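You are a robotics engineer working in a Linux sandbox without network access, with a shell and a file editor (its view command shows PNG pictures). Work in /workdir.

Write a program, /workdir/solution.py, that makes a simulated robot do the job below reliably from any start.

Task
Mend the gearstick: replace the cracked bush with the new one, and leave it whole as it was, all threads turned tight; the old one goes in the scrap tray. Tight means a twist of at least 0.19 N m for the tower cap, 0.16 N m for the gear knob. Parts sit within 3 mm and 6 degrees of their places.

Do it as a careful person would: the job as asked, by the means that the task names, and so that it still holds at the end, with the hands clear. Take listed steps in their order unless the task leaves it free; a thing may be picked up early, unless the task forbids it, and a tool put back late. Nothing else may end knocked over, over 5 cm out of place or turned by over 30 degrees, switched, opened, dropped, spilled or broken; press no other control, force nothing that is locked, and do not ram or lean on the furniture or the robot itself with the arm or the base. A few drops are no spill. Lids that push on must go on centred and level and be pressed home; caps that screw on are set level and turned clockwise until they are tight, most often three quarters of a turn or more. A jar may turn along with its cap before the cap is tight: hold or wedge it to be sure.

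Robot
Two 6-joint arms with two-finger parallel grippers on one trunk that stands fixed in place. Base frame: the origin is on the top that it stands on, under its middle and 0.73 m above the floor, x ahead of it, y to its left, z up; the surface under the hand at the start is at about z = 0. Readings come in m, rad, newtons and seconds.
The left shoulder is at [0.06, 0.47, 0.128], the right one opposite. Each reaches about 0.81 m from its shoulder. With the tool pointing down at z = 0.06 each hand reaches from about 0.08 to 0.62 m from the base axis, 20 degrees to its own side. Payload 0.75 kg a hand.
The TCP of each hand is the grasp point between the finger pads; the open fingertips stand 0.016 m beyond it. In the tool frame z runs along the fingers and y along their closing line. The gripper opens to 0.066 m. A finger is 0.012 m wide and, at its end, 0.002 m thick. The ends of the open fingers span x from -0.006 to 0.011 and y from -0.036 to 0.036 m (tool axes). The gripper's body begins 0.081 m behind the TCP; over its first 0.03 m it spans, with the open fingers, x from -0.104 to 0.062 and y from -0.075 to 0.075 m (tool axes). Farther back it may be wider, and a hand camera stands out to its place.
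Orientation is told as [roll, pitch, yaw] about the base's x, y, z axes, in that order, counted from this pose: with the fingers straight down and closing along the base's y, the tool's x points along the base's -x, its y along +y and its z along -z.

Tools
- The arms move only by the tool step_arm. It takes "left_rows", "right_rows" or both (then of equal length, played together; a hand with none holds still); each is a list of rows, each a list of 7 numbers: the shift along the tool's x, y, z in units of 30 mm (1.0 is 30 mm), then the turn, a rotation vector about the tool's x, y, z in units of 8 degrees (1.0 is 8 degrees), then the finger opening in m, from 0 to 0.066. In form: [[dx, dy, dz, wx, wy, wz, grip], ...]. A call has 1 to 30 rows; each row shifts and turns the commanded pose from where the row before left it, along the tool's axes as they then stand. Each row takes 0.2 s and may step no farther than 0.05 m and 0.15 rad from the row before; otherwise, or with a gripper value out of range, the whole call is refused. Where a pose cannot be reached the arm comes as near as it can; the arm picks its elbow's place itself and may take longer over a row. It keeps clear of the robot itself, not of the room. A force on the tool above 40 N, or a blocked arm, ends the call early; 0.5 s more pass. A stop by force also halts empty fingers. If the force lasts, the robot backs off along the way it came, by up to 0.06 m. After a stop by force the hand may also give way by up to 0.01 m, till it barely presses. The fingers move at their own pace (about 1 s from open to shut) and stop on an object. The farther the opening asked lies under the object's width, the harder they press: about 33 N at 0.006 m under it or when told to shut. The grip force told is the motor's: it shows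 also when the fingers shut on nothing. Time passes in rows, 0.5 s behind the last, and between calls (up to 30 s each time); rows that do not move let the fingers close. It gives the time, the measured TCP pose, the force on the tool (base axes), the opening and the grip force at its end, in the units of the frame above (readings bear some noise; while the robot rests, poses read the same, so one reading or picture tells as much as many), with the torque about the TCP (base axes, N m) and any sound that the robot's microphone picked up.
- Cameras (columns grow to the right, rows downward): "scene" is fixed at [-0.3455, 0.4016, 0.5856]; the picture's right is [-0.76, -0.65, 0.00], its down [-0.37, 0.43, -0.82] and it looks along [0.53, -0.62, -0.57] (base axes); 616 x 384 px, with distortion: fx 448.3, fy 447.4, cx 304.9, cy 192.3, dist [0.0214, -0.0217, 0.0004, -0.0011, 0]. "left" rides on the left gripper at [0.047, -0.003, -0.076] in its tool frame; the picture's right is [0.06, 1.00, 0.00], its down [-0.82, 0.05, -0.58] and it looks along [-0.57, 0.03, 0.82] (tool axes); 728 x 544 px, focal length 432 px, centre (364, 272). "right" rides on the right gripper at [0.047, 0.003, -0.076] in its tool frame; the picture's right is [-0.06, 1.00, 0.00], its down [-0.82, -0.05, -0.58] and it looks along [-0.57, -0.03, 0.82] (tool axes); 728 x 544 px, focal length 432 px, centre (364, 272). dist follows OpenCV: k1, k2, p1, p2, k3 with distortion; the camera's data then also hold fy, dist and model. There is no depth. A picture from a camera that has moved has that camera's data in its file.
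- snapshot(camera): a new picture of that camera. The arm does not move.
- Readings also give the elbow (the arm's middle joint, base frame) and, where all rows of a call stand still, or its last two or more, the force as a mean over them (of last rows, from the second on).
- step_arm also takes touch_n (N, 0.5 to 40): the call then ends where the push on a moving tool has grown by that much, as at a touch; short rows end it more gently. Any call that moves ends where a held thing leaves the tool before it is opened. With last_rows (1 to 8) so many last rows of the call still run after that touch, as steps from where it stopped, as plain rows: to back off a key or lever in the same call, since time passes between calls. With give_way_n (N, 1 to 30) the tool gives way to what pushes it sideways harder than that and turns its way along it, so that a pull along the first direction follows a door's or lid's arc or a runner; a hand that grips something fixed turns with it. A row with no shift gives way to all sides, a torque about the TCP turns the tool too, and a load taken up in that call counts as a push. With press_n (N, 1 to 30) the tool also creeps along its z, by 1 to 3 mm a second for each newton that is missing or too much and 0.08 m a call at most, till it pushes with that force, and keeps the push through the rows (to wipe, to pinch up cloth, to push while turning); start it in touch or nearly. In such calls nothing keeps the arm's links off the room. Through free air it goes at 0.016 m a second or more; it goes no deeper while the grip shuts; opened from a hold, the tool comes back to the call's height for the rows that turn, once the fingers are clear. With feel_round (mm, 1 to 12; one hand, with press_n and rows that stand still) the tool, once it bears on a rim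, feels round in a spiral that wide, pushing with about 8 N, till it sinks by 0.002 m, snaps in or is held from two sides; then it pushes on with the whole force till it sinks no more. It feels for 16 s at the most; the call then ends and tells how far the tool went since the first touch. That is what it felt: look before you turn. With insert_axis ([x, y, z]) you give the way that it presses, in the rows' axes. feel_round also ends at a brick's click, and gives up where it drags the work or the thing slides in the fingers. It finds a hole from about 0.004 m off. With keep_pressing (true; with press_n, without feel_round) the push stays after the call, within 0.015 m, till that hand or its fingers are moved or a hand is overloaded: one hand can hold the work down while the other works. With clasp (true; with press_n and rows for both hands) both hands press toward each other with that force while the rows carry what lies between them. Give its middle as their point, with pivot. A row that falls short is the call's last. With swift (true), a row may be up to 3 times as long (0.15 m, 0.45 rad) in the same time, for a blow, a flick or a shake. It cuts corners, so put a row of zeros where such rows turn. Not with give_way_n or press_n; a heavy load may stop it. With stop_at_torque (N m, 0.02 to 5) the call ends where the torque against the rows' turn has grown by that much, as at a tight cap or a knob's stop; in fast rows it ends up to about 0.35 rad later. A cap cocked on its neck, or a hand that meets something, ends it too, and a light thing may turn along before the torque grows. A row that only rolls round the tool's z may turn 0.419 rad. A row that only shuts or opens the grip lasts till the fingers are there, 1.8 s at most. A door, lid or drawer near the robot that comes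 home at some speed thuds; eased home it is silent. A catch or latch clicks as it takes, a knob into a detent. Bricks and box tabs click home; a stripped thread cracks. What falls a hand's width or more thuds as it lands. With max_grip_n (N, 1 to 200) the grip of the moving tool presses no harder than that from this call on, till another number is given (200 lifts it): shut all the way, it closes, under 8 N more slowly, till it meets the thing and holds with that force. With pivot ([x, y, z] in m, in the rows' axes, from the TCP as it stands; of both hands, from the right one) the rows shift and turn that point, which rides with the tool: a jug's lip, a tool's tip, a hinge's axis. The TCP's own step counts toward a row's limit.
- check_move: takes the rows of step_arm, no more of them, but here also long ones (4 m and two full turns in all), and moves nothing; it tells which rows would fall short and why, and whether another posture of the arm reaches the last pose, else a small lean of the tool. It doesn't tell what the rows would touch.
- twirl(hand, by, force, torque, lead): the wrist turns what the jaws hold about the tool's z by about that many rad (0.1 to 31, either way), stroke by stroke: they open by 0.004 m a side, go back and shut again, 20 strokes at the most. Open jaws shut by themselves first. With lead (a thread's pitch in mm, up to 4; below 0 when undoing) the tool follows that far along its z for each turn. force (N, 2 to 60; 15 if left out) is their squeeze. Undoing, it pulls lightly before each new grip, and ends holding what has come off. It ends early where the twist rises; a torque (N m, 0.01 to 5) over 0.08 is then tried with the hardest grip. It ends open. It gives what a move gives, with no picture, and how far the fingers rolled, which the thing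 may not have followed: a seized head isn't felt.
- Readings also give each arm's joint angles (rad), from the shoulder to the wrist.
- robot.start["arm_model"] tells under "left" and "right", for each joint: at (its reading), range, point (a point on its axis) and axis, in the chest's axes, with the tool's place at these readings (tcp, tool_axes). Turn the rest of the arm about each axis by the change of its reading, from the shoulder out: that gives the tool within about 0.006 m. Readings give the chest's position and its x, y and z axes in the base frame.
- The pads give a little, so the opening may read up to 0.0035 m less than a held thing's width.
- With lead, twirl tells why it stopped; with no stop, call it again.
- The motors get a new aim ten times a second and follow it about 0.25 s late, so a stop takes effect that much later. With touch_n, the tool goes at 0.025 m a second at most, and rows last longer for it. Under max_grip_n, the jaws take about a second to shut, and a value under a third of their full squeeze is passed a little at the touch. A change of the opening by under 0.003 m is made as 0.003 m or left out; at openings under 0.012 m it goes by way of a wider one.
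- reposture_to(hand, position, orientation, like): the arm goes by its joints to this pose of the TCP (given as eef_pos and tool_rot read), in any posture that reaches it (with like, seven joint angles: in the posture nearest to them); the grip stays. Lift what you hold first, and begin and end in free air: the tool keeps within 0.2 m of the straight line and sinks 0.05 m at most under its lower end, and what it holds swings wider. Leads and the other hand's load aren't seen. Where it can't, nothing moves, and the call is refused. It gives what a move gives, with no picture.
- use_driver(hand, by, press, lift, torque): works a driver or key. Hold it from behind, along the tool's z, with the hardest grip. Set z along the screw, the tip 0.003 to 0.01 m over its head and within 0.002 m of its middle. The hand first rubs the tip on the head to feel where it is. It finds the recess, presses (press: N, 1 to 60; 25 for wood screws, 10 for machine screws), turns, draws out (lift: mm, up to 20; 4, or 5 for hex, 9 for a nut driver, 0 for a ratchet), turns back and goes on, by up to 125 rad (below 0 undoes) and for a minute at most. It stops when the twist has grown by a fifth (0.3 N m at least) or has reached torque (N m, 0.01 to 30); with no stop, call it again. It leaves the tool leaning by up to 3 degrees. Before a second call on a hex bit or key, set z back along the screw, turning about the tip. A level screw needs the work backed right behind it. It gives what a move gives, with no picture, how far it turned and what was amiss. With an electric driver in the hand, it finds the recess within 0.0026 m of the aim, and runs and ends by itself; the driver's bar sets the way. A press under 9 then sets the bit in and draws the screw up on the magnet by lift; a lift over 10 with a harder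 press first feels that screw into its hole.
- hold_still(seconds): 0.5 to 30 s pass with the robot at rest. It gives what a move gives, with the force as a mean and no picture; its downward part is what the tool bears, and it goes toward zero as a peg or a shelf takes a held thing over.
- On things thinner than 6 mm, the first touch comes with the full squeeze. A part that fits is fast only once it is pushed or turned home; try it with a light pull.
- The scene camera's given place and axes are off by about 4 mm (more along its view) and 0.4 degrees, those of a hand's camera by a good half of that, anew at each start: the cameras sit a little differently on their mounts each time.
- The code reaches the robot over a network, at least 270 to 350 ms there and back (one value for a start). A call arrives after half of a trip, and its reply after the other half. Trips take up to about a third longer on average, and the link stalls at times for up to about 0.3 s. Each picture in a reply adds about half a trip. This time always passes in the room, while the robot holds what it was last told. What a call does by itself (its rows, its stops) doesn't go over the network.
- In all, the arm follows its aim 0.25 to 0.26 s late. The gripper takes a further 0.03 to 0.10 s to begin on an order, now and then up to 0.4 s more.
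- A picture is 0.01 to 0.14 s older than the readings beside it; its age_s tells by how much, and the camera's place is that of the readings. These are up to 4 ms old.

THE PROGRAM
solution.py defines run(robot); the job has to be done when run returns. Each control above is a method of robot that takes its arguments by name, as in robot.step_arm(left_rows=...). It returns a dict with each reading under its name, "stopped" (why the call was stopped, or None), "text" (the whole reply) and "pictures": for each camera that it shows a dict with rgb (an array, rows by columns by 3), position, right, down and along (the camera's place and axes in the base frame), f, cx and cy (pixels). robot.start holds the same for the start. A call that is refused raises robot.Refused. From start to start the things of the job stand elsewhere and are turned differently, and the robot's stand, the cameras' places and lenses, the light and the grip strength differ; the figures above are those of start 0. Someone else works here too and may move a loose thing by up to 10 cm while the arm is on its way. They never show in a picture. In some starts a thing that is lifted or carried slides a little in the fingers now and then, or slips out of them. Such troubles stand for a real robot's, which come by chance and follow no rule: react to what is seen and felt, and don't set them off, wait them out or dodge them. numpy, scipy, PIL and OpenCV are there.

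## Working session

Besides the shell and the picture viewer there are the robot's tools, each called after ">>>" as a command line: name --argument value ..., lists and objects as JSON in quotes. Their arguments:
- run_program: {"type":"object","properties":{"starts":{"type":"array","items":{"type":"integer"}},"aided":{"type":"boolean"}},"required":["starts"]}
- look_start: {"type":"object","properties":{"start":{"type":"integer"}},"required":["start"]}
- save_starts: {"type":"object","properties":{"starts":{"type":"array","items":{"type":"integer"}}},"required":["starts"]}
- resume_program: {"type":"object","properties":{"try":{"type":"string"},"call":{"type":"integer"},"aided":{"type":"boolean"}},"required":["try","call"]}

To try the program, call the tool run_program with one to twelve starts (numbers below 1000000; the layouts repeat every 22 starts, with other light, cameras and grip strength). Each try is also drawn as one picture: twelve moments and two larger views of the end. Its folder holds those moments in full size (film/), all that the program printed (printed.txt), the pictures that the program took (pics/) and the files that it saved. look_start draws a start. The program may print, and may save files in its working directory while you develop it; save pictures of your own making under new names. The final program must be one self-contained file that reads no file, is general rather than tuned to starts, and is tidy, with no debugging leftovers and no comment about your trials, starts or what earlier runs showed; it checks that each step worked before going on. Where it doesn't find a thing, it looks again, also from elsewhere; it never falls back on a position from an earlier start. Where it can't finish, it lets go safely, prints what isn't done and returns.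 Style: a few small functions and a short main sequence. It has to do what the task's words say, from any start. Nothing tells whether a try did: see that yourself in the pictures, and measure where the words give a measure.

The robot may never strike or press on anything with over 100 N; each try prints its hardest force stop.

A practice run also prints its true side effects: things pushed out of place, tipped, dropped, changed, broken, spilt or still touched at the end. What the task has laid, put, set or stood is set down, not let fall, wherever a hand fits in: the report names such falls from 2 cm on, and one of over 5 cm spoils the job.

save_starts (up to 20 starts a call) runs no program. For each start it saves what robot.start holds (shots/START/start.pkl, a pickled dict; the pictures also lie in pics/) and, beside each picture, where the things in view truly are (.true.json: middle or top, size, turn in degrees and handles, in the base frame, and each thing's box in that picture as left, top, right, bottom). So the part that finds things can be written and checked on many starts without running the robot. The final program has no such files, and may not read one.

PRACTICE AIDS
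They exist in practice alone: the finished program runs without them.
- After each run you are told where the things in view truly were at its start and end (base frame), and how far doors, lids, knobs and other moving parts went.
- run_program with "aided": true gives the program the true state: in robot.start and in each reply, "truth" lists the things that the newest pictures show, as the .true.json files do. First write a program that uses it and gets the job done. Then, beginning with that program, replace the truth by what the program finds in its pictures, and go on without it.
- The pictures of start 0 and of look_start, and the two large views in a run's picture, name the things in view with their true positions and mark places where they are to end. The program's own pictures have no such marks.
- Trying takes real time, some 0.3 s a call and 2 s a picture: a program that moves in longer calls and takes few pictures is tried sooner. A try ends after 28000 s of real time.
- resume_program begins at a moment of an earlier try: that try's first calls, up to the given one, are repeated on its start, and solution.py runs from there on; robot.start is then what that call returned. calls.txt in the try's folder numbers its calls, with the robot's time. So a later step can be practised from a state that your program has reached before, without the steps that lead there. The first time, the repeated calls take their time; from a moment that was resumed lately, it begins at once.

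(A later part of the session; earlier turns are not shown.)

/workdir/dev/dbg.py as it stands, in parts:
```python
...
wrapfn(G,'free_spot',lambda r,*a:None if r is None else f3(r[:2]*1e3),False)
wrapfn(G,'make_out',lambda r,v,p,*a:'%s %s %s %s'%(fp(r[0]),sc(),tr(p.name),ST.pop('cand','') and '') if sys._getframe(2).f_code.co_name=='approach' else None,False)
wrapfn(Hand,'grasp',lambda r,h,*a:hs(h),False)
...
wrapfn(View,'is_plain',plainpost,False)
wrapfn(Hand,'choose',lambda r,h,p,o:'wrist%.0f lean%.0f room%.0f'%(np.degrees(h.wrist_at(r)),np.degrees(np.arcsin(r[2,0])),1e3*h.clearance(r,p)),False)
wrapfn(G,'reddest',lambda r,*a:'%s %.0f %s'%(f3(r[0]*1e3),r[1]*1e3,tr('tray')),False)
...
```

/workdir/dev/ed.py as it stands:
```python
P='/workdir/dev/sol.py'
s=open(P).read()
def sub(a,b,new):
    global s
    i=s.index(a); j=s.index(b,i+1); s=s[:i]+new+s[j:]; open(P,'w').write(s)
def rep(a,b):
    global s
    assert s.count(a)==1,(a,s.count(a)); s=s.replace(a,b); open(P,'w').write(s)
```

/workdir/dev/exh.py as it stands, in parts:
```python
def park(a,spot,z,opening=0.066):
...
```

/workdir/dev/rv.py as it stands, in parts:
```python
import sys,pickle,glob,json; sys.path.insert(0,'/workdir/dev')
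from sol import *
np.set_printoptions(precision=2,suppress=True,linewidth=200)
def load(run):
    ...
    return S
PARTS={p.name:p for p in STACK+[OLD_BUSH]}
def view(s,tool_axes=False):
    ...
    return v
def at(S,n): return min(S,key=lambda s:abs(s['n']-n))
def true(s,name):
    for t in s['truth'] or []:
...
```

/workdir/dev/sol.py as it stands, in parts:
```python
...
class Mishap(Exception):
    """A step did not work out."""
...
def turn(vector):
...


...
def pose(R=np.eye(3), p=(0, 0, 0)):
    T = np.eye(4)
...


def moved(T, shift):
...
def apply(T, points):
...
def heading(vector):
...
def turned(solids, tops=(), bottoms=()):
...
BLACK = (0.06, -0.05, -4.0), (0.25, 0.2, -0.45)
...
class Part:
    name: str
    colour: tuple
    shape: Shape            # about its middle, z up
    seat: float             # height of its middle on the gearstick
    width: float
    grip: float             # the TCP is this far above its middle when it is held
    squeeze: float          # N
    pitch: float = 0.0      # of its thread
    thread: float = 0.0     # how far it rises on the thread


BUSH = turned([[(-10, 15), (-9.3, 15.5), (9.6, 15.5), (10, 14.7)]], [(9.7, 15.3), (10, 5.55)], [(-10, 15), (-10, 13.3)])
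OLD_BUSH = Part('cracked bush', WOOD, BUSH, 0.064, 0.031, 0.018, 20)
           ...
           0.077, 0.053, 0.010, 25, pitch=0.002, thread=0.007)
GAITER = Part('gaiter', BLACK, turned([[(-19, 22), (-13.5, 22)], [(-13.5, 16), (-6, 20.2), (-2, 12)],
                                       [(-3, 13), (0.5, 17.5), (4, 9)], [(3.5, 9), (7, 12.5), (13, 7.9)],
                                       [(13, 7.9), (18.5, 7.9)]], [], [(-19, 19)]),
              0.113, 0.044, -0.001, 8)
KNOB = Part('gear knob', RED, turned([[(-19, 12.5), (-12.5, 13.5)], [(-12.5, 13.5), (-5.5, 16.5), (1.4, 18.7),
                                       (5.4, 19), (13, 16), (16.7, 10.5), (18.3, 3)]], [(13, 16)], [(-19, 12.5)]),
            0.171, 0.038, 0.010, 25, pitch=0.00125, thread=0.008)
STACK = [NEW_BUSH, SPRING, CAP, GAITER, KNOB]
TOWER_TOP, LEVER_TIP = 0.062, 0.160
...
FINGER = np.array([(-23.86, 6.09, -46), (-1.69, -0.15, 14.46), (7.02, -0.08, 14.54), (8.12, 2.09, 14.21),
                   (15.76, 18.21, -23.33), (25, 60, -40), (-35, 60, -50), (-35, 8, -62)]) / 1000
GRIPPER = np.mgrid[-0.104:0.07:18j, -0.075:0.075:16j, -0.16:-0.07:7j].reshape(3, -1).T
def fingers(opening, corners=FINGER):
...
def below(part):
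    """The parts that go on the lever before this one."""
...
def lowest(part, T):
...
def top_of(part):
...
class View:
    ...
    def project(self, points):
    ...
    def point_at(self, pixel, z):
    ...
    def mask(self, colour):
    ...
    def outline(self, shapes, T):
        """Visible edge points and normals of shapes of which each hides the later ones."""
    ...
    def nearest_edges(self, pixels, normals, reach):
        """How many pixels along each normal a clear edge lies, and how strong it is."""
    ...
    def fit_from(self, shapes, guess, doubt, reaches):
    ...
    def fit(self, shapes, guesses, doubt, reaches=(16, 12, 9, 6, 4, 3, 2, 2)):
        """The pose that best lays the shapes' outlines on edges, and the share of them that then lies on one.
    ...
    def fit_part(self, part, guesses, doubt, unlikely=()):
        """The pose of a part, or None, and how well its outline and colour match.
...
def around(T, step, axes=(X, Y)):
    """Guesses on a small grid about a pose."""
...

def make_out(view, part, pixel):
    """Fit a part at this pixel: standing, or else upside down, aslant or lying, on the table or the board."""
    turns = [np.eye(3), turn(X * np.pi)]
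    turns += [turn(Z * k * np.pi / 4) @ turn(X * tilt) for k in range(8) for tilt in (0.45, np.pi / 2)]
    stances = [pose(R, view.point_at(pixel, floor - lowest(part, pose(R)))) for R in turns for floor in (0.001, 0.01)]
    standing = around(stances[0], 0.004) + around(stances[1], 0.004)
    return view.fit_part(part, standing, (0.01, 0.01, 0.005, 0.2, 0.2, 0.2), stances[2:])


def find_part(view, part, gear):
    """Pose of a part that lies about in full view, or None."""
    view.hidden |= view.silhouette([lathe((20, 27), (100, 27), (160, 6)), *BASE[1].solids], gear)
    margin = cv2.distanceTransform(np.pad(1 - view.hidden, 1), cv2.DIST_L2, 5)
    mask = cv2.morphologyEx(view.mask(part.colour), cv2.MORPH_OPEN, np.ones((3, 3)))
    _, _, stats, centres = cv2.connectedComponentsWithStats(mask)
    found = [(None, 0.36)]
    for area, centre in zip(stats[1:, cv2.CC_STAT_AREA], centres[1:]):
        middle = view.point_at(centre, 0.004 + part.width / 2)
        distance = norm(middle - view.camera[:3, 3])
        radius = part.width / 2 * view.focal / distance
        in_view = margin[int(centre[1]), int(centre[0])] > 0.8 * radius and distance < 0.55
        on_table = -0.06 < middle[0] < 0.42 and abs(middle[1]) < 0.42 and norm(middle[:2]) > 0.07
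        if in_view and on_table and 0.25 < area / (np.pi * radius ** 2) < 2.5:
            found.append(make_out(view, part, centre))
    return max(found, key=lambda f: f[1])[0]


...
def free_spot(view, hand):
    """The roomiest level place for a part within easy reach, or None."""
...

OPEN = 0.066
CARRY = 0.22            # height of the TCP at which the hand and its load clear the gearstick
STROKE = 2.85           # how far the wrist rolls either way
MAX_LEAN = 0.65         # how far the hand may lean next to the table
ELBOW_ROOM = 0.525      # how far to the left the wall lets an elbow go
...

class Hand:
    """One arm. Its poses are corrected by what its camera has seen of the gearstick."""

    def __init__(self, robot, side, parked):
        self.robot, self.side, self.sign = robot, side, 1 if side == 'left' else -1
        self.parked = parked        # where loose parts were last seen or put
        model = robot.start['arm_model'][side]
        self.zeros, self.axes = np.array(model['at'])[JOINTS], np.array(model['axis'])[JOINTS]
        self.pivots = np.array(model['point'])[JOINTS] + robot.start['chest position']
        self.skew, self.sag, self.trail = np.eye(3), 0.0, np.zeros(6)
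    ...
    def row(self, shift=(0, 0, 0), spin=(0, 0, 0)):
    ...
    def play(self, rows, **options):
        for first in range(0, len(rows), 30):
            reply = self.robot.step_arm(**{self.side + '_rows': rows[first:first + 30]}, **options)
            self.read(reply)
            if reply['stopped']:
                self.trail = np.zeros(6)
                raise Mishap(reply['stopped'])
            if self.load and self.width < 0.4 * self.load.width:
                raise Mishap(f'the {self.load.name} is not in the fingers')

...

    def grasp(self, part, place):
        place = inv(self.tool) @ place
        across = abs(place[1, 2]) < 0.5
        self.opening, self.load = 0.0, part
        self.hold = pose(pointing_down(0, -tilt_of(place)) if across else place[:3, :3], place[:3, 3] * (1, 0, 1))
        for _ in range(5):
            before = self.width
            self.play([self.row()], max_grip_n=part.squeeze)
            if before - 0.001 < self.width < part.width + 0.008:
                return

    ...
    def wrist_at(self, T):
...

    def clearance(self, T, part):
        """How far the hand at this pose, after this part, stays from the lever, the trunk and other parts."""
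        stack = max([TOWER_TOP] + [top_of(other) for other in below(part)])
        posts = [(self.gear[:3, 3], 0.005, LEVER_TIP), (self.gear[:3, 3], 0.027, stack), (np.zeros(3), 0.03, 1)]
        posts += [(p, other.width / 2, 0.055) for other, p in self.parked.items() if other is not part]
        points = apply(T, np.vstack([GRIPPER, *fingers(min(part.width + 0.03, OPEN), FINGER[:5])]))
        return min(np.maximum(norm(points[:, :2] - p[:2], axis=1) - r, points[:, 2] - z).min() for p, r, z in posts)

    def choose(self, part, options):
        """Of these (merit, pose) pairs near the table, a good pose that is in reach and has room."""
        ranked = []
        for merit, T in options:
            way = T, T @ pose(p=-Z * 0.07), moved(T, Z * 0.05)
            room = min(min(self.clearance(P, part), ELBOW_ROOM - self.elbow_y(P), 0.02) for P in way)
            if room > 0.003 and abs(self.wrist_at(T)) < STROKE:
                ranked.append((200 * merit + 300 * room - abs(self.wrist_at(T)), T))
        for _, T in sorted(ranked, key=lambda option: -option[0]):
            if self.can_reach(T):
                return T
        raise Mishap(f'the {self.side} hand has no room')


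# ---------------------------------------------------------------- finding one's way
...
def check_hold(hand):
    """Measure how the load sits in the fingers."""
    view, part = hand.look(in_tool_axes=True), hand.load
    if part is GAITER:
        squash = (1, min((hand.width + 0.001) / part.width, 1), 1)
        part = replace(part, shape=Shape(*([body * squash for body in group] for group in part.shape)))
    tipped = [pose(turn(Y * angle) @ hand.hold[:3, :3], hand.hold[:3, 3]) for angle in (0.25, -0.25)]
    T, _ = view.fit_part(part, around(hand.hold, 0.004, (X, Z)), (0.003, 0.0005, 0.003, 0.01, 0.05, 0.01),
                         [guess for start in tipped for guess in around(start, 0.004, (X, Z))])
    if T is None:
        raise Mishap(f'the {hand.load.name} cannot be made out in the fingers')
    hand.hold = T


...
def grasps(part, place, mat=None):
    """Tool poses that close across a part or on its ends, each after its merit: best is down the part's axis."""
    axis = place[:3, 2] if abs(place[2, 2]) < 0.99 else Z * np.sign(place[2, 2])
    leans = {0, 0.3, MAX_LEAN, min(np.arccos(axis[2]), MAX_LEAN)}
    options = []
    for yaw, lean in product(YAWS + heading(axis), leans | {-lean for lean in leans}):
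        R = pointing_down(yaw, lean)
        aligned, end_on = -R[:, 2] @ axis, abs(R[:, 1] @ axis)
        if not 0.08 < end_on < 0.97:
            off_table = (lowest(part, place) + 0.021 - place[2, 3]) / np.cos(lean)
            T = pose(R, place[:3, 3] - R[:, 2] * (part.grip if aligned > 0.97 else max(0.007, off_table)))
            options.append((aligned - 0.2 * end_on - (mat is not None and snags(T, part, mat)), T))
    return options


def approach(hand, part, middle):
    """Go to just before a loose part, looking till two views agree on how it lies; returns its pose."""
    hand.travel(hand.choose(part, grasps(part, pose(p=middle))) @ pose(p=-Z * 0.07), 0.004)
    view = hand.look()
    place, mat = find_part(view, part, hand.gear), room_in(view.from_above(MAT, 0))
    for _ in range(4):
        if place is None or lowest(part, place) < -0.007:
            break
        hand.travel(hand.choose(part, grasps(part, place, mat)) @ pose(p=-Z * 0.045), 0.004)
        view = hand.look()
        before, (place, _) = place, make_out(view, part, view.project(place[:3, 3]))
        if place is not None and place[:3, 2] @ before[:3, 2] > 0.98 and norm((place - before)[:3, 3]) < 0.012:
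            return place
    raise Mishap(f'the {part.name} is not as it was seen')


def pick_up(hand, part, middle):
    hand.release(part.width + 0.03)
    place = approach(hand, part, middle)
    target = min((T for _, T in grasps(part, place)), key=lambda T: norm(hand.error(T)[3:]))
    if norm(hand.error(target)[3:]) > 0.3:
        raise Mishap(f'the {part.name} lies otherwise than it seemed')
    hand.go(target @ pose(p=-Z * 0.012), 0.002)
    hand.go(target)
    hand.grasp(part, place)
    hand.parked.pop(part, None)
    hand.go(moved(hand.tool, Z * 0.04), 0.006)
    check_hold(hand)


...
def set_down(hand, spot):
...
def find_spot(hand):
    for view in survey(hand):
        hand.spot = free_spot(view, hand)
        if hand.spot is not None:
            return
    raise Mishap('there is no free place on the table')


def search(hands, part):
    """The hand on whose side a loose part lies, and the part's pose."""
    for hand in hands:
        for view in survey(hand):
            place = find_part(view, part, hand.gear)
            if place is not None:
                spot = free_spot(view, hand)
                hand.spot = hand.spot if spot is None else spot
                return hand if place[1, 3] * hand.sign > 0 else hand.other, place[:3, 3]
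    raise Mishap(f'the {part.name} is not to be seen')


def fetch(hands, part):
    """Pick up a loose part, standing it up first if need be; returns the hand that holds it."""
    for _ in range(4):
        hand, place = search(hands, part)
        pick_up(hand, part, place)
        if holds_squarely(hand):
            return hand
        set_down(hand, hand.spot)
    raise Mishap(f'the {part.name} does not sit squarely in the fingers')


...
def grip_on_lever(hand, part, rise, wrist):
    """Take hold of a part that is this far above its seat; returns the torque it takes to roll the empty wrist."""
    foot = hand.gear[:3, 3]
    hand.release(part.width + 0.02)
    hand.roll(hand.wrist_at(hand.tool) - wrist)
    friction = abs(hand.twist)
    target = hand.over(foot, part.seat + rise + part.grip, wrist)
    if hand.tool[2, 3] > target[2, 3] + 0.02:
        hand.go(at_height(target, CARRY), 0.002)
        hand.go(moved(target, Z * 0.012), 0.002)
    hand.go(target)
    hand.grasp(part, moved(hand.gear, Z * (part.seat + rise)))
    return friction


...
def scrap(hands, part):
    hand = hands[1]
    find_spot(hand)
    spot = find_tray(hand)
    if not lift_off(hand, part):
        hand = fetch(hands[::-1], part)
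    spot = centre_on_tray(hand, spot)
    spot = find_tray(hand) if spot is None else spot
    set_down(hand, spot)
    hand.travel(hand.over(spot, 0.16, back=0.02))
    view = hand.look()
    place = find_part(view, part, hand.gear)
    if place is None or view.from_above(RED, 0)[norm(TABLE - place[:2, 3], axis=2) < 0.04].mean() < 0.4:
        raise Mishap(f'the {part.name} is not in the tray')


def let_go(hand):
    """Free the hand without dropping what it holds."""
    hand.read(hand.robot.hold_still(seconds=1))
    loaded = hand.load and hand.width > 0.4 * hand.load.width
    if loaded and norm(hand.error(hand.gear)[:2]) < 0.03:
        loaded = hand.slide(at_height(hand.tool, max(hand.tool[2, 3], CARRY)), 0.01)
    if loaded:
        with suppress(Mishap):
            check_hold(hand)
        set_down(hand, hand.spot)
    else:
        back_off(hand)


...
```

View /workdir/pics/m.png

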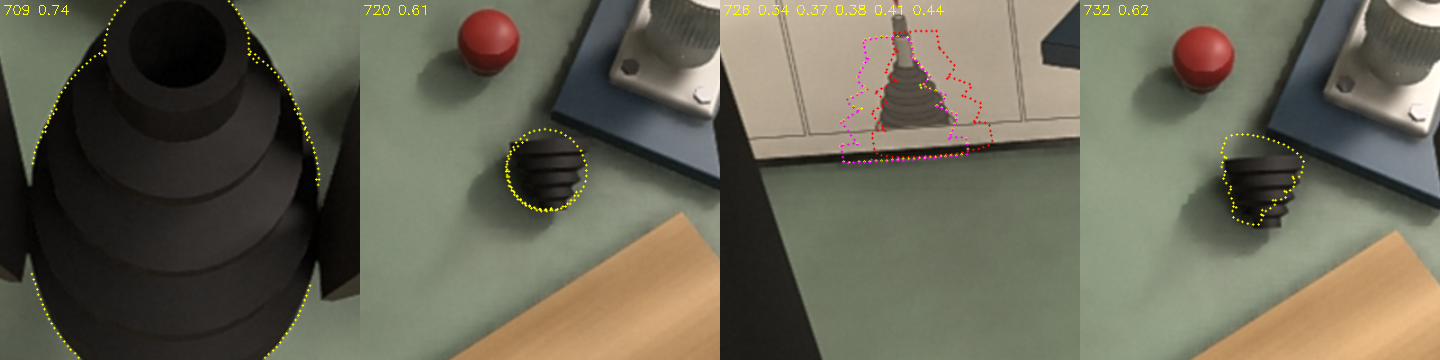

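```bash
cd /workdir/dev; cat > /tmp/e7.py <<'E'
from ed import *
sub("def make_out(","def find_part(",'''def make_out(view, part, pixel):
    """Fit a part at this pixel: standing, or else upside down, aslant or lying, on the table or the board."""
    turns = [np.eye(3), turn(X * np.pi)]
    turns += [turn(Z * k * np.pi / 6) @ turn(X * tilt) for k in range(12) for tilt in (0.45, part.lying)]
    stances = [pose(R, view.point_at(pixel, floor - lowest(part, pose(R)) + R[2, 2] * part.bulk) - R[:, 2] * part.bulk)
               for R in turns for floor in (0.001, 0.01)]
    standing = around(stances[0], 0.004) + around(stances[1], 0.004)
    return view.fit_part(part, standing, (0.01, 0.01, 0.005, 0.2, 0.2, 0.2), stances[2:])


''')
rep("""    thread: float = 0.0     # how far it rises on the thread
""","""    thread: float = 0.0     # how far it rises on the thread
    lying: float = np.pi / 2    # its tilt when it has fallen over
    bulk: float = 0.0       # how far above its middle the middle of its outline is
""")
rep("0.113, 0.044, -0.001, 8)","0.113, 0.044, -0.001, 8, lying=2.0, bulk=-0.005)")
rep("pitch=0.00125, thread=0.008)","pitch=0.00125, thread=0.008, lying=1.4)")
rep("make_out(view, part, view.project(place[:3, 3]))","make_out(view, part, view.project(apply(place, Z * part.bulk)))")
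E
PYTHONPATH=. python3 /tmp/e7.py; cat > /tmp/t5.py <<'E'
import sys,time; sys.path.insert(0,'/workdir/dev')
from rv import *
run,name=sys.argv[1:3]; part=PARTS[name]; S=load(run); ims=[]
for n in map(int,sys.argv[3:]):
    s=at(S,n); v=view(s); t=true(s,name); t0=time.time(); T=find_part(v,part,s['gear']); dt=time.time()-t0
    p=np.array(t['centre'])+np.r_[s['gear'][:2,3]-true(s,'gearstick')['centre'][:2],0] if true(s,'gearstick') else np.array(t['centre'])
    T2,m=make_out(v,part,v.project(p if T is None else apply(T,Z*part.bulk)))
    print(n,[None if U is None else (U[:3,3]*1e3).round().tolist()+[round(np.degrees(np.arccos(U[2,2]))),round(np.degrees(heading(U[:3,2])))] for U in(T,T2)],round(m,2),t['centre'],t['tilt'],round(dt,1))
    k=2; im=cv2.imread(s['file']); im[cv2.morphologyEx(v.mask(part.colour),cv2.MORPH_GRADIENT,np.ones((2,2)))>0]=(255,0,0); im=cv2.resize(im,None,fx=k,fy=k)
    if T2 is not None:
        for u in v.project(v.outline([part.shape],T2)[0]): cv2.circle(im,(int(u[0]*k+k/2),int(u[1]*k+k/2)),1,(0,255,255),-1)
    c=(v.project(p)*k).astype(int); ims.append(cv2.copyMakeBorder(im,150,150,150,150,0)[c[1]:c[1]+300,c[0]:c[0]+300])
cv2.imwrite('/workdir/pics/m.png',np.hstack(ims))
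E
python3 /tmp/t5.py 036_start13 gaiter 720 726 732 747 753
```

```text
720 [[164.0, 109.0, 14.0, 110, 119], [164.0, 109.0, 14.0, 110, 119]] 0.64 [0.169, 0.105, 0.016] 114 1.2
726 [[165.0, 102.0, 13.0, 120, 119], [163.0, 104.0, 16.0, 108, 120]] 0.49 [0.169, 0.105, 0.016] 114 2.8
732 [[164.0, 109.0, 14.0, 110, 120], [164.0, 109.0, 14.0, 110, 120]] 0.69 [0.169, 0.105, 0.016] 114 1.2
747 [[168.0, 111.0, 28.0, 109, 119], [168.0, 114.0, 35.0, 42, 109]] 0.51 [0.169, 0.105, 0.016] 114 1.2
753 [[163.0, 103.0, 18.0, 108, 121], [164.0, 102.0, 17.0, 113, 120]] 0.59 [0.169, 0.105, 0.016] 114 2.7
```

View /workdir/pics/m.png

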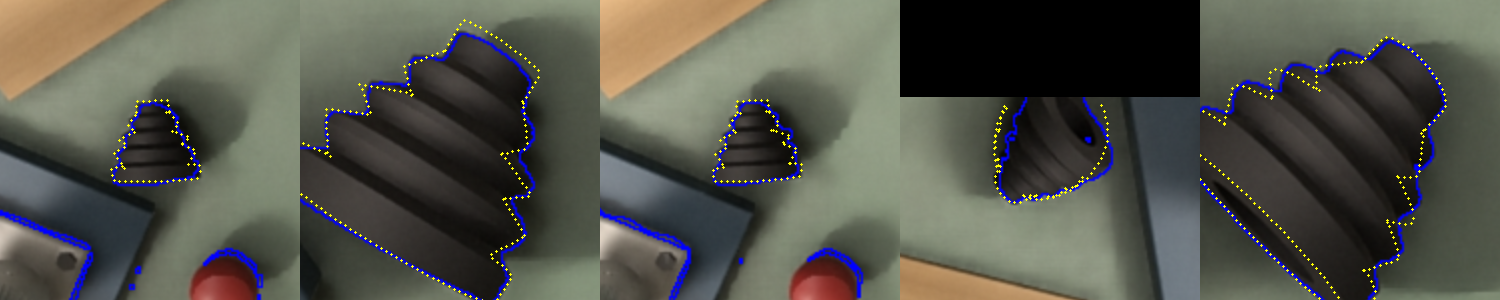

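```bash
cd /workdir/dev; cat > /tmp/k5.py <<'E'
import sys; sys.path.insert(0,'/workdir/dev')
from rv import *
data=[]
S=load('036_start13')
for n in (726,738,753,765):
    s=at(S,n); v=view(s); R=turn(Z*np.radians(120))@turn(Y*np.radians(114))
    T,sc=v.fit([GAITER.shape],around(pose(R,(0.164,0.102,0.016)),0.002,(X,Y,Z)),(0.005,0.005,0.002,0.03,0.03,0.03)); data.append([n,v,T,(0.005,0.005,0.002,0.03,0.03,0.03),s])
for run,n in (('036_start13',698),('036_start13',701),('035_start6',630),('035_start10',664)):
    s=at(load(run),n); v=view(s); T=find_part(v,GAITER,s['gear']); data.append([n,v,pose(p=T[:3,3]),(0.005,0.005,0.002,0.01,0.01,0.01),s])
for run,n in (('035_start6',153),('035_start10',144)):
    s=at(load(run),n); data.append([n,view(s,True),s['fits'][-1]['T'],(0.005,0.005,0.002,0.02,0.02,0.01),s])
def prof(p):
    return [[(-19,p[0]),(p[1],p[0])],[(p[1],p[2]),(p[3],p[4]),(p[5],p[6])],[(p[5],p[6]),(p[7],p[8]),(p[9],p[10])],[(p[9],p[10]),(p[11],p[12]),(p[13],p[14])],[(p[13],p[14]),(p[15],p[14])]]
shape=lambda p:turned(prof(p),[],[(-19,p[0]),(-19,p[16])])
p=np.array([22,-13,17.5,-7,20.2,-3.5,14.5,0.3,17,3.5,10.5,7,12.5,11.5,7.9,18.5,19])
def cost(p,keep=False,R=3):
    sh=[shape(p)]; c=0
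    for d in data:
        v=d[1]; T,sc=v.fit_from(sh,d[2],d[3],(9,6,4,3,2,2) if keep else (R,2))
        if keep: d[2]=T; d[5:]=[sc]
        P,N=v.outline(sh,T); o,st=v.nearest_edges(v.project(P),N,R); c+=np.mean(np.where(st>0.3,np.minimum(abs(o),R),R))
    return c/len(data)
for st,R in ((1,6),(0.6,5),(0.4,4),(0.25,3),(0.15,2)):
    cost(p,True); c=cost(p,R=R)
    for i in range(len(p)):
        for sg in(1,-1):
            while True:
                q=p.copy(); q[i]+=sg*st; cq=cost(q,R=R)
                if cq<c: p,c=q,cq
                else: break
    print(st,round(c,3),p)
cost(p,True); ims=[]
for d in data: print(d[0],d[2][:3,3]*1e3,round(np.degrees(np.arccos(d[2][2,2])),1),round(d[5],2))
for d in [data[i] for i in (0,2,4,8)]:
    v,T=d[1:3]; k=2 if d[0]>200 else 1; im=cv2.resize((255*(cv2.imread(d[4]['file'])/255)**.6).astype(np.uint8),None,fx=k,fy=k)
    for u in v.project(v.outline([shape(p)],T)[0]): cv2.circle(im,(int(u[0]*k+k/2),int(u[1]*k+k/2)),1,(0,0,255),-1)
    c=(v.project(apply(T,-Z*0.004))*k).astype(int); ims.append(cv2.copyMakeBorder(im,180,180,180,180,0)[c[1]:c[1]+360,c[0]:c[0]+360])
cv2.imwrite('/workdir/pics/m.png',np.hstack(ims))
E
time python3 /tmp/k5.py
```

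```text
1 1.083 [ 22.  -12.   15.5  -7.   20.2  -1.5  14.5   1.3  17.    4.5  13.5   5.   12.5  11.5   7.9  18.5  12. ]
0.6 0.852 [ 21.4 -12.   16.1  -6.4  20.2  -0.3  14.5   1.9  17.    4.5  13.5   5.   12.5  11.5   7.9  18.5  11.4]
0.4 0.705 [ 21.4 -12.   16.1  -5.6  20.2  -0.7  14.1   2.3  17.    5.3  13.5   5.4  12.5  12.3   7.9  18.5  11.4]
0.25 0.574 [ 21.65 -12.    15.85  -5.35  20.2   -0.7   13.85   2.3   17.     5.3   13.5    5.4   12.5   12.55   7.9   18.5   11.15]
0.15 0.501 [ 21.65 -12.    15.55  -5.2   20.05  -0.7   13.85   2.3   17.     5.3   13.5    5.4   12.5   12.55   7.9   18.5   11.15]
726 [164.09 102.09  16.45] 112.5 0.72
738 [164.36 101.87  16.62] 113.7 0.73
753 [163.87 101.63  17.77] 112.5 0.78
765 [164.23 102.37  17.02] 112.6 0.74
698 [171.07 115.69  20.31] 0.4 0.85
701 [171.44 114.65  19.57] 1.4 0.9
630 [176.47 104.29  21.83] 0.9 0.88
664 [203.98 113.92  20.9 ] 0.2 0.86
153 [-1.82 -0.04 -0.61] 178.3 0.88
144 [-1.23  0.01 -2.37] 179.6 0.9
real	0m23.934s
user	0m23.870s
sys	0m0.144s
```

View /workdir/pics/m.png

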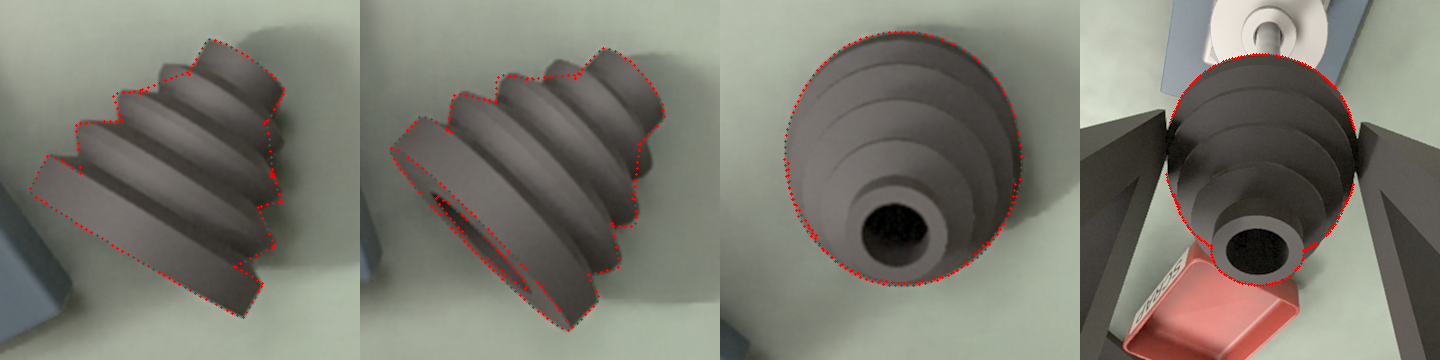

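```bash
cd /workdir/dev; sed -i 's/^p=np.array.*/p=np.array([21.7,-12,15.5,-5.2,20,-1,13.5,2.2,16.4,6,10.3,9.6,12.7,12.8,7.9,18.6,12,5.5])/; s/turned(prof(p),\[\],/turned(prof(p),[(p[15],p[17])],/; s/((1,6),(0.6,5),(0.4,4),(0.25,3),(0.15,2))/((0.4,4),(0.3,3),(0.2,3),(0.15,2))/' /tmp/k5.py; python3 /tmp/k5.py
```

```text
0.4 0.55 [ 21.7 -12.4  15.5  -4.8  20.   -0.6  13.9   3.4  16.4   7.2  10.3  10.8  12.7  13.6   7.9  18.6  11.2   5.1]
0.3 0.47 [ 21.7 -12.1  15.5  -4.8  20.   -0.6  13.9   3.4  16.4   7.2  10.3  10.8  12.7  13.6   7.9  18.6  11.5   5.4]
0.2 0.457 [ 21.7 -12.1  15.5  -4.8  20.   -0.6  14.1   3.4  16.4   7.2  10.3  10.8  12.7  13.6   7.9  18.6  11.5   5.2]
0.15 0.406 [ 21.7  -11.95  16.1   -4.8   20.    -0.6   14.25   3.4   16.4    7.2   10.45  10.65  12.7   13.75   7.9   18.6   11.65   5.35]
726 [164.16 101.98  16.25] 112.6 0.85
738 [164.34 101.8   16.71] 113.4 0.85
753 [163.88 101.59  17.67] 112.4 0.89
765 [164.24 102.21  16.82] 112.7 0.84
698 [171.42 115.27  19.68] 1.1 0.88
701 [171.4  114.62  19.27] 1.0 0.89
630 [176.91 104.26  21.32] 0.3 0.87
664 [204.13 113.62  20.46] 0.6 0.85
153 [-1.97 -0.05 -0.35] 178.2 0.94
144 [-1.41  0.01 -2.06] 179.4 0.93
```

```bash
cd /workdir/dev; cat > /tmp/e8.py <<'E'
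from ed import *
sub("GAITER = Part(","KNOB = Part(","""GAITER = Part('gaiter', BLACK, turned([[(-19, 21.7), (-12, 21.7)], [(-12, 16), (-4.8, 20), (-0.6, 14.2)],
                                       [(-0.6, 14.2), (3.4, 16.4), (7.2, 10.4)], [(7.2, 10.4), (10.7, 12.7), (13.7, 7.9)],
                                       [(13.7, 7.9), (18.6, 7.9)]], [(18.6, 5.3)], [(-19, 21.7), (-19, 11.6)]),
              0.113, 0.044, -0.001, 8, lying=2.0, bulk=-0.005)
""")
rep("""    leans = {0, 0.3, MAX_LEAN, min(np.arccos(axis[2]), MAX_LEAN)}
    options = []
""","""    leans = {0, 0.3, MAX_LEAN, min(np.arccos(axis[2]), MAX_LEAN)}
    middle, options = apply(place, Z * part.bulk), []
""")
sub("            off_table = (lowest","            options.append((aligned","""            off_table = (lowest(part, place) + 0.021 - middle[2]) / np.cos(lean)
            T = pose(R, middle - R[:, 2] * (part.grip - part.bulk if aligned > 0.97 else max(0.007, off_table)))
""")
rep("squash = (1, min((hand.width + 0.001) / part.width, 1), 1)","squash = (1, np.clip((hand.width + 0.001) / part.width, 0.82, 1), 1)")
sub("    tipped = [pose(turn(Y * angle)","""    if T is None:
        raise Mishap(f'the {hand.load.name} cannot""","""    slid = [pose(turn(Y * angle) @ hand.hold[:3, :3], hand.hold[:3, 3] + Z * down)
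            for angle, down in ((0.25, 0.003), (-0.25, 0.003), (0, 0.011))]
    T, _ = view.fit_part(part, around(hand.hold, 0.004, (X, Z)), (0.003, 0.0005, 0.003, 0.01, 0.05, 0.01),
                         [guess for start in slid for guess in around(start, 0.004, (X, Z))])
""")
rep("OPEN = 0.066\n","OPEN, EMPTY = 0.066, 0.011      # the widest opening; under the other the fingers hold no part\n")
rep("if self.load and self.width < 0.4 * self.load.width:","if self.load and self.width < EMPTY:")
rep("loaded = hand.load and hand.width > 0.4 * hand.load.width","loaded = hand.load and hand.width > EMPTY")
rep("    def grasp(self, part, place):","    def grasp(self, part, place, squeeze):")
rep("self.play([self.row()], max_grip_n=part.squeeze)","self.play([self.row()], max_grip_n=squeeze)")
rep("hand.grasp(part, place)","hand.grasp(part, place, part.squeeze)")
rep("hand.grasp(part, moved(hand.gear, Z * (part.seat + rise)))","hand.grasp(part, moved(hand.gear, Z * (part.seat + rise)), max(part.squeeze, 15))")
sub("    def clearance(self","        for _, T in sorted(ranked",'''    def choose(self, part, options):
        """Of these (merit, pose) pairs for a part near the table, a good pose that is in reach and has room."""
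        stack = max([TOWER_TOP] + [top_of(other) for other in below(part)])
        fixed = [(self.gear[:3, 3], 0.005, LEVER_TIP), (self.gear[:3, 3], 0.027, stack), (np.zeros(3), 0.03, 1)]
        loose = [(p, other.width / 2, 0.055) for other, p in self.parked.items() if other is not part]
        body, ranked = np.vstack([GRIPPER, *fingers(min(part.width + 0.03, OPEN), FINGER[:5])]), []
        for merit, T in options:
            way = T, T @ pose(p=-Z * 0.07), moved(T, Z * 0.05)
            points = np.vstack([apply(P, body) for P in way])
            room = min(clearance(points, fixed), ELBOW_ROOM - max(map(self.elbow_y, way)))
            if room > 0.003 and abs(self.wrist_at(T)) < STROKE:
                room = min(room, clearance(points, loose))
                ranked.append((200 * (merit - (room < 0)) + 300 * room - abs(self.wrist_at(T)), T))
''')
rep('''class Hand:
''','''def clearance(points, posts):
    """How far points stay from upright posts, each a place, a radius and a height; more than 2 cm doesn't count."""
    return min([0.02] + [np.maximum(norm(points[:, :2] - p[:2], axis=1) - r, points[:, 2] - z).min()
                         for p, r, z in posts])


class Hand:
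''')
rep('''def search(hands''','''def park(hand):
    if hand.spot is None:
        find_spot(hand)
    spot, hand.spot = hand.spot, None
    set_down(hand, spot)


def search(hands''')
rep("""                spot = free_spot(view, hand)
                hand.spot = hand.spot if spot is None else spot
""","""                hand.spot = free_spot(view, hand)
""")
import ed
ed.s=ed.s.replace("set_down(hand, hand.spot)","park(hand)"); open(ed.P,'w').write(ed.s)
rep("""    hand = hands[1]
    find_spot(hand)
""","""    hand = hands[1]
""")
rep("    place = find_part(view, part, hand.gear)\n    if place is None or view.from_above","    place, _ = make_out(view, part, view.project(spot + Z * 0.014))\n    if place is None or view.from_above")
rep("    for _ in range(5):\n        try:","    for _ in range(8):\n        try:")
E
PYTHONPATH=. python3 /tmp/e8.py; sed -i "s/'wrist%.0f lean%.0f room%.0f'%(np.degrees(h.wrist_at(r)),np.degrees(np.arcsin(r\[2,0\])),1e3\*h.clearance(r,p))/'wrist%.0f lean%.0f'%(np.degrees(h.wrist_at(r)),np.degrees(np.arcsin(r[2,0])))/; s/f_code.co_name=='approach' else/f_code.co_name in('approach','scrap') else/" dbg.py; ./mk; python3 -c "import sol"; grep -n "park(" sol.py
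```

```text
821:def park(hand):
846:        park(hand)
961:        park(hand)
1026:        park(hand)
```

>>> run_program --starts '[13,8,5,7]' --aided true

```text
start 13: the program ran to its end; ended at 1378 s after 984 calls; force stops 0; side effects: none; picture: runs/037_start13/film.png
truly, at the start (base frame, m): gearstick middle [0.13, -0.015, 0.031], turned -90.0 degrees; gear lever rod middle [0.13, -0.015, 0.093], turned -90.0 degrees; new bush middle [0.086, 0.247, 0.019], turned 1.0 degrees; lever gaiter middle [0.13, -0.015, 0.113], turned -90.0 degrees; tower cap middle [0.13, -0.015, 0.077], turned -90.0 degrees; gear knob middle [0.13, -0.015, 0.169], turned -90.0 degrees; scrap tray top [0.167, -0.27, 0.004], turned 121.0 degrees; gearstick leaflet middle [0.485, -0.015, 0.133], turned -108.0 degrees; scrap tray middle [0.167, -0.27, 0.018], turned -59.0 degrees; spare parts board middle [0.066, 0.226, 0.005], turned -122.0 degrees; yellow test lead middle [0.303, -0.48, 0.003]; yellow plug middle [0.459, -0.46, 0.007], turned 90.0 degrees; blue test lead middle [0.303, -0.54, 0.003]; yellow plug middle [0.459, -0.5, 0.007], turned 90.0 degrees; blue plug middle [0.459, -0.52, 0.007], turned 90.0 degrees
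truly, at the end (base frame, m): gearstick middle [0.129, -0.01, 0.031], turned -90.0 degrees; gear lever rod middle [0.129, -0.01, 0.093], turned -92.0 degrees; lever gaiter middle [0.129, -0.01, 0.113], turned -88.0 degrees; tower cap middle [0.129, -0.01, 0.077], turned 131.0 degrees; gear knob middle [0.129, -0.01, 0.169], turned 26.0 degrees; cracked bush middle [0.165, -0.249, 0.014], turned -111.0 degrees; scrap tray top [0.167, -0.27, 0.004], turned 121.0 degrees; scrap tray middle [0.167, -0.27, 0.018], turned -59.0 degrees; red test lead middle [0.303, 0.45, 0.003]; yellow test lead middle [0.303, -0.48, 0.003]; green test lead middle [0.303, 0.51, 0.003]; red plug middle [0.459, 0.43, 0.007], turned 90.0 degrees; yellow plug middle [0.459, -0.46, 0.007], turned 90.0 degrees; blue test lead middle [0.303, -0.54, 0.003]; red plug middle [0.459, 0.47, 0.007], turned 90.0 degrees; green plug middle [0.459, 0.49, 0.007], turned 90.0 degrees
The gearstick is mended.

start 8: the program ran to its end; ended at 1523 s after 1023 calls; force stops 0; side effects: none; picture: runs/037_start8/film.png
truly, at the start (base frame, m): gearstick middle [0.13, -0.015, 0.031], turned -90.0 degrees; gear lever rod middle [0.13, -0.015, 0.093], turned -90.0 degrees; new bush middle [0.164, 0.094, 0.016], turned -7.0 degrees; lever gaiter middle [0.13, -0.015, 0.113], turned -90.0 degrees; tower cap middle [0.13, -0.015, 0.077], turned -90.0 degrees; gear knob middle [0.13, -0.015, 0.169], turned -90.0 degrees; scrap tray top [0.047, -0.214, 0.004], turned 95.0 degrees; yellow plug middle [0.459, -0.46, 0.007], turned 90.0 degrees; yellow plug middle [0.459, -0.5, 0.007], turned 90.0 degrees; gearstick leaflet middle [0.506, -0.032, 0.133], turned -93.0 degrees; blue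 plug middle [0.459, -0.52, 0.007], turned 90.0 degrees; yellow test lead middle [0.303, -0.48, 0.003]; blue plug middle [0.459, -0.56, 0.007], turned 90.0 degrees; blue test lead middle [0.303, -0.54, 0.003]; spare parts board middle [0.133, 0.223, 0.005], turned -101.0 degrees; scrap tray middle [0.047, -0.214, 0.018], turned -85.0 degrees
truly, at the end (base frame, m): gearstick middle [0.132, -0.009, 0.031], turned -88.0 degrees; gear lever rod middle [0.132, -0.009, 0.093], turned -90.0 degrees; lever gaiter middle [0.132, -0.009, 0.113], turned -85.0 degrees; tower cap middle [0.132, -0.009, 0.077], turned 134.0 degrees; gear knob middle [0.132, -0.009, 0.169], turned 28.0 degrees; cracked bush middle [0.044, -0.183, 0.014], turned -81.0 degrees; scrap tray top [0.047, -0.214, 0.004], turned 95.0 degrees; yellow test lead middle [0.303, -0.48, 0.003]; spare parts board middle [0.134, 0.222, 0.005], turned -101.0 degrees; yellow plug middle [0.459, -0.46, 0.007], turned 90.0 degrees; blue test lead middle [0.303, -0.54, 0.003]; yellow plug middle [0.459, -0.5, 0.007], turned 90.0 degrees; blue plug middle [0.459, -0.52, 0.007], turned 90.0 degrees; scrap tray middle [0.047, -0.214, 0.018], turned -85.0 degrees; blue plug middle [0.459, -0.56, 0.007], turned 90.0 degrees; gearstick leaflet middle [0.506, -0.032, 0.133], turned -93.0 degrees
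The gearstick is mended.

start 5: the program ran to its end; ended at 1272 s after 896 calls; force stops 0; side effects: none; picture: runs/037_start5/film.png
truly, at the start (base frame, m): gearstick middle [0.18, 0.035, 0.031], turned -90.0 degrees; new bush middle [0.047, 0.193, 0.01], turned -48.0 degrees; lever gaiter middle [0.18, 0.035, 0.113], turned -90.0 degrees; tower cap middle [0.18, 0.035, 0.077], turned -90.0 degrees; gear knob middle [0.18, 0.035, 0.169], turned -90.0 degrees; scrap tray top [0.14, -0.181, 0.004], turned 105.0 degrees; gearstick leaflet middle [0.542, -0.066, 0.133], turned -88.0 degrees; scrap tray middle [0.14, -0.181, 0.018], turned -75.0 degrees; spare parts board middle [0.187, 0.26, 0.005], turned -116.0 degrees; yellow test lead middle [0.353, -0.43, 0.003]; yellow plug middle [0.509, -0.41, 0.007], turned 90.0 degrees; blue test lead middle [0.353, -0.49, 0.003]; yellow plug middle [0.509, -0.45, 0.007], turned 90.0 degrees; red test lead middle [0.353, 0.5, 0.003]
truly, at the end (base frame, m): gearstick middle [0.179, 0.038, 0.031], turned -90.0 degrees; gear lever rod middle [0.179, 0.037, 0.093], turned -92.0 degrees; lever gaiter middle [0.179, 0.038, 0.113], turned -88.0 degrees; tower cap middle [0.179, 0.038, 0.077], turned 134.0 degrees; gear knob middle [0.179, 0.037, 0.169], turned 26.0 degrees; cracked bush middle [0.14, -0.171, 0.014], turned -91.0 degrees; scrap tray top [0.14, -0.181, 0.004], turned 105.0 degrees; spare parts board middle [0.187, 0.26, 0.005], turned -116.0 degrees; yellow test lead middle [0.353, -0.43, 0.003]; red test lead middle [0.353, 0.5, 0.003]; blue test lead middle [0.353, -0.49, 0.003]; scrap tray middle [0.14, -0.181, 0.018], turned -75.0 degrees; green test lead middle [0.353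, 0.56, 0.003]; yellow plug middle [0.509, -0.41, 0.007], turned 90.0 degrees; yellow plug middle [0.509, -0.45, 0.007], turned 90.0 degrees; red plug middle [0.509, 0.48, 0.007], turned 90.0 degrees
The gearstick is mended.

start 7: the program ran to its end; ended at 1421 s after 992 calls; force stops 0; side effects: none; picture: runs/037_start7/film.png
truly, at the start (base frame, m): gearstick middle [0.18, -0.015, 0.031], turned -90.0 degrees; gear lever rod middle [0.18, -0.015, 0.093], turned -90.0 degrees; new bush middle [0.185, 0.155, 0.019], turned 116.0 degrees; lever gaiter middle [0.18, -0.015, 0.113], turned -90.0 degrees; tower cap middle [0.18, -0.015, 0.077], turned -90.0 degrees; gear knob middle [0.18, -0.015, 0.169], turned -90.0 degrees; scrap tray top [0.097, -0.251, 0.004], turned 107.0 degrees; gearstick leaflet middle [0.538, 0.079, 0.133], turned -104.0 degrees; spare parts board middle [0.162, 0.219, 0.005], turned -109.0 degrees; scrap tray middle [0.097, -0.251, 0.018], turned -73.0 degrees; yellow test lead middle [0.353, -0.48, 0.003]; yellow plug middle [0.509, -0.46, 0.007], turned 90.0 degrees
truly, at the end (base frame, m): gearstick middle [0.182, -0.009, 0.031], turned -87.0 degrees; gear lever rod middle [0.182, -0.009, 0.093], turned -89.0 degrees; lever gaiter middle [0.182, -0.009, 0.113], turned -86.0 degrees; tower cap middle [0.182, -0.009, 0.077], turned 144.0 degrees; gear knob middle [0.182, -0.009, 0.169], turned -48.0 degrees; cracked bush middle [0.096, -0.218, 0.014], turned -88.0 degrees; scrap tray top [0.098, -0.251, 0.004], turned 107.0 degrees; red test lead middle [0.353, 0.45, 0.003]; spare parts board middle [0.162, 0.219, 0.005], turned -109.0 degrees; yellow test lead middle [0.353, -0.48, 0.003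]; green test lead middle [0.353, 0.51, 0.003]; scrap tray middle [0.098, -0.251, 0.018], turned -73.0 degrees; blue test lead middle [0.353, -0.54, 0.003]; red plug middle [0.509, 0.43, 0.007], turned 90.0 degrees; yellow plug middle [0.509, -0.46, 0.007], turned 90.0 degrees; white test lead middle [0.353, 0.57, 0.003]
Trouble (put on the new bush): the new bush is not on its seat
The gearstick is mended.
```

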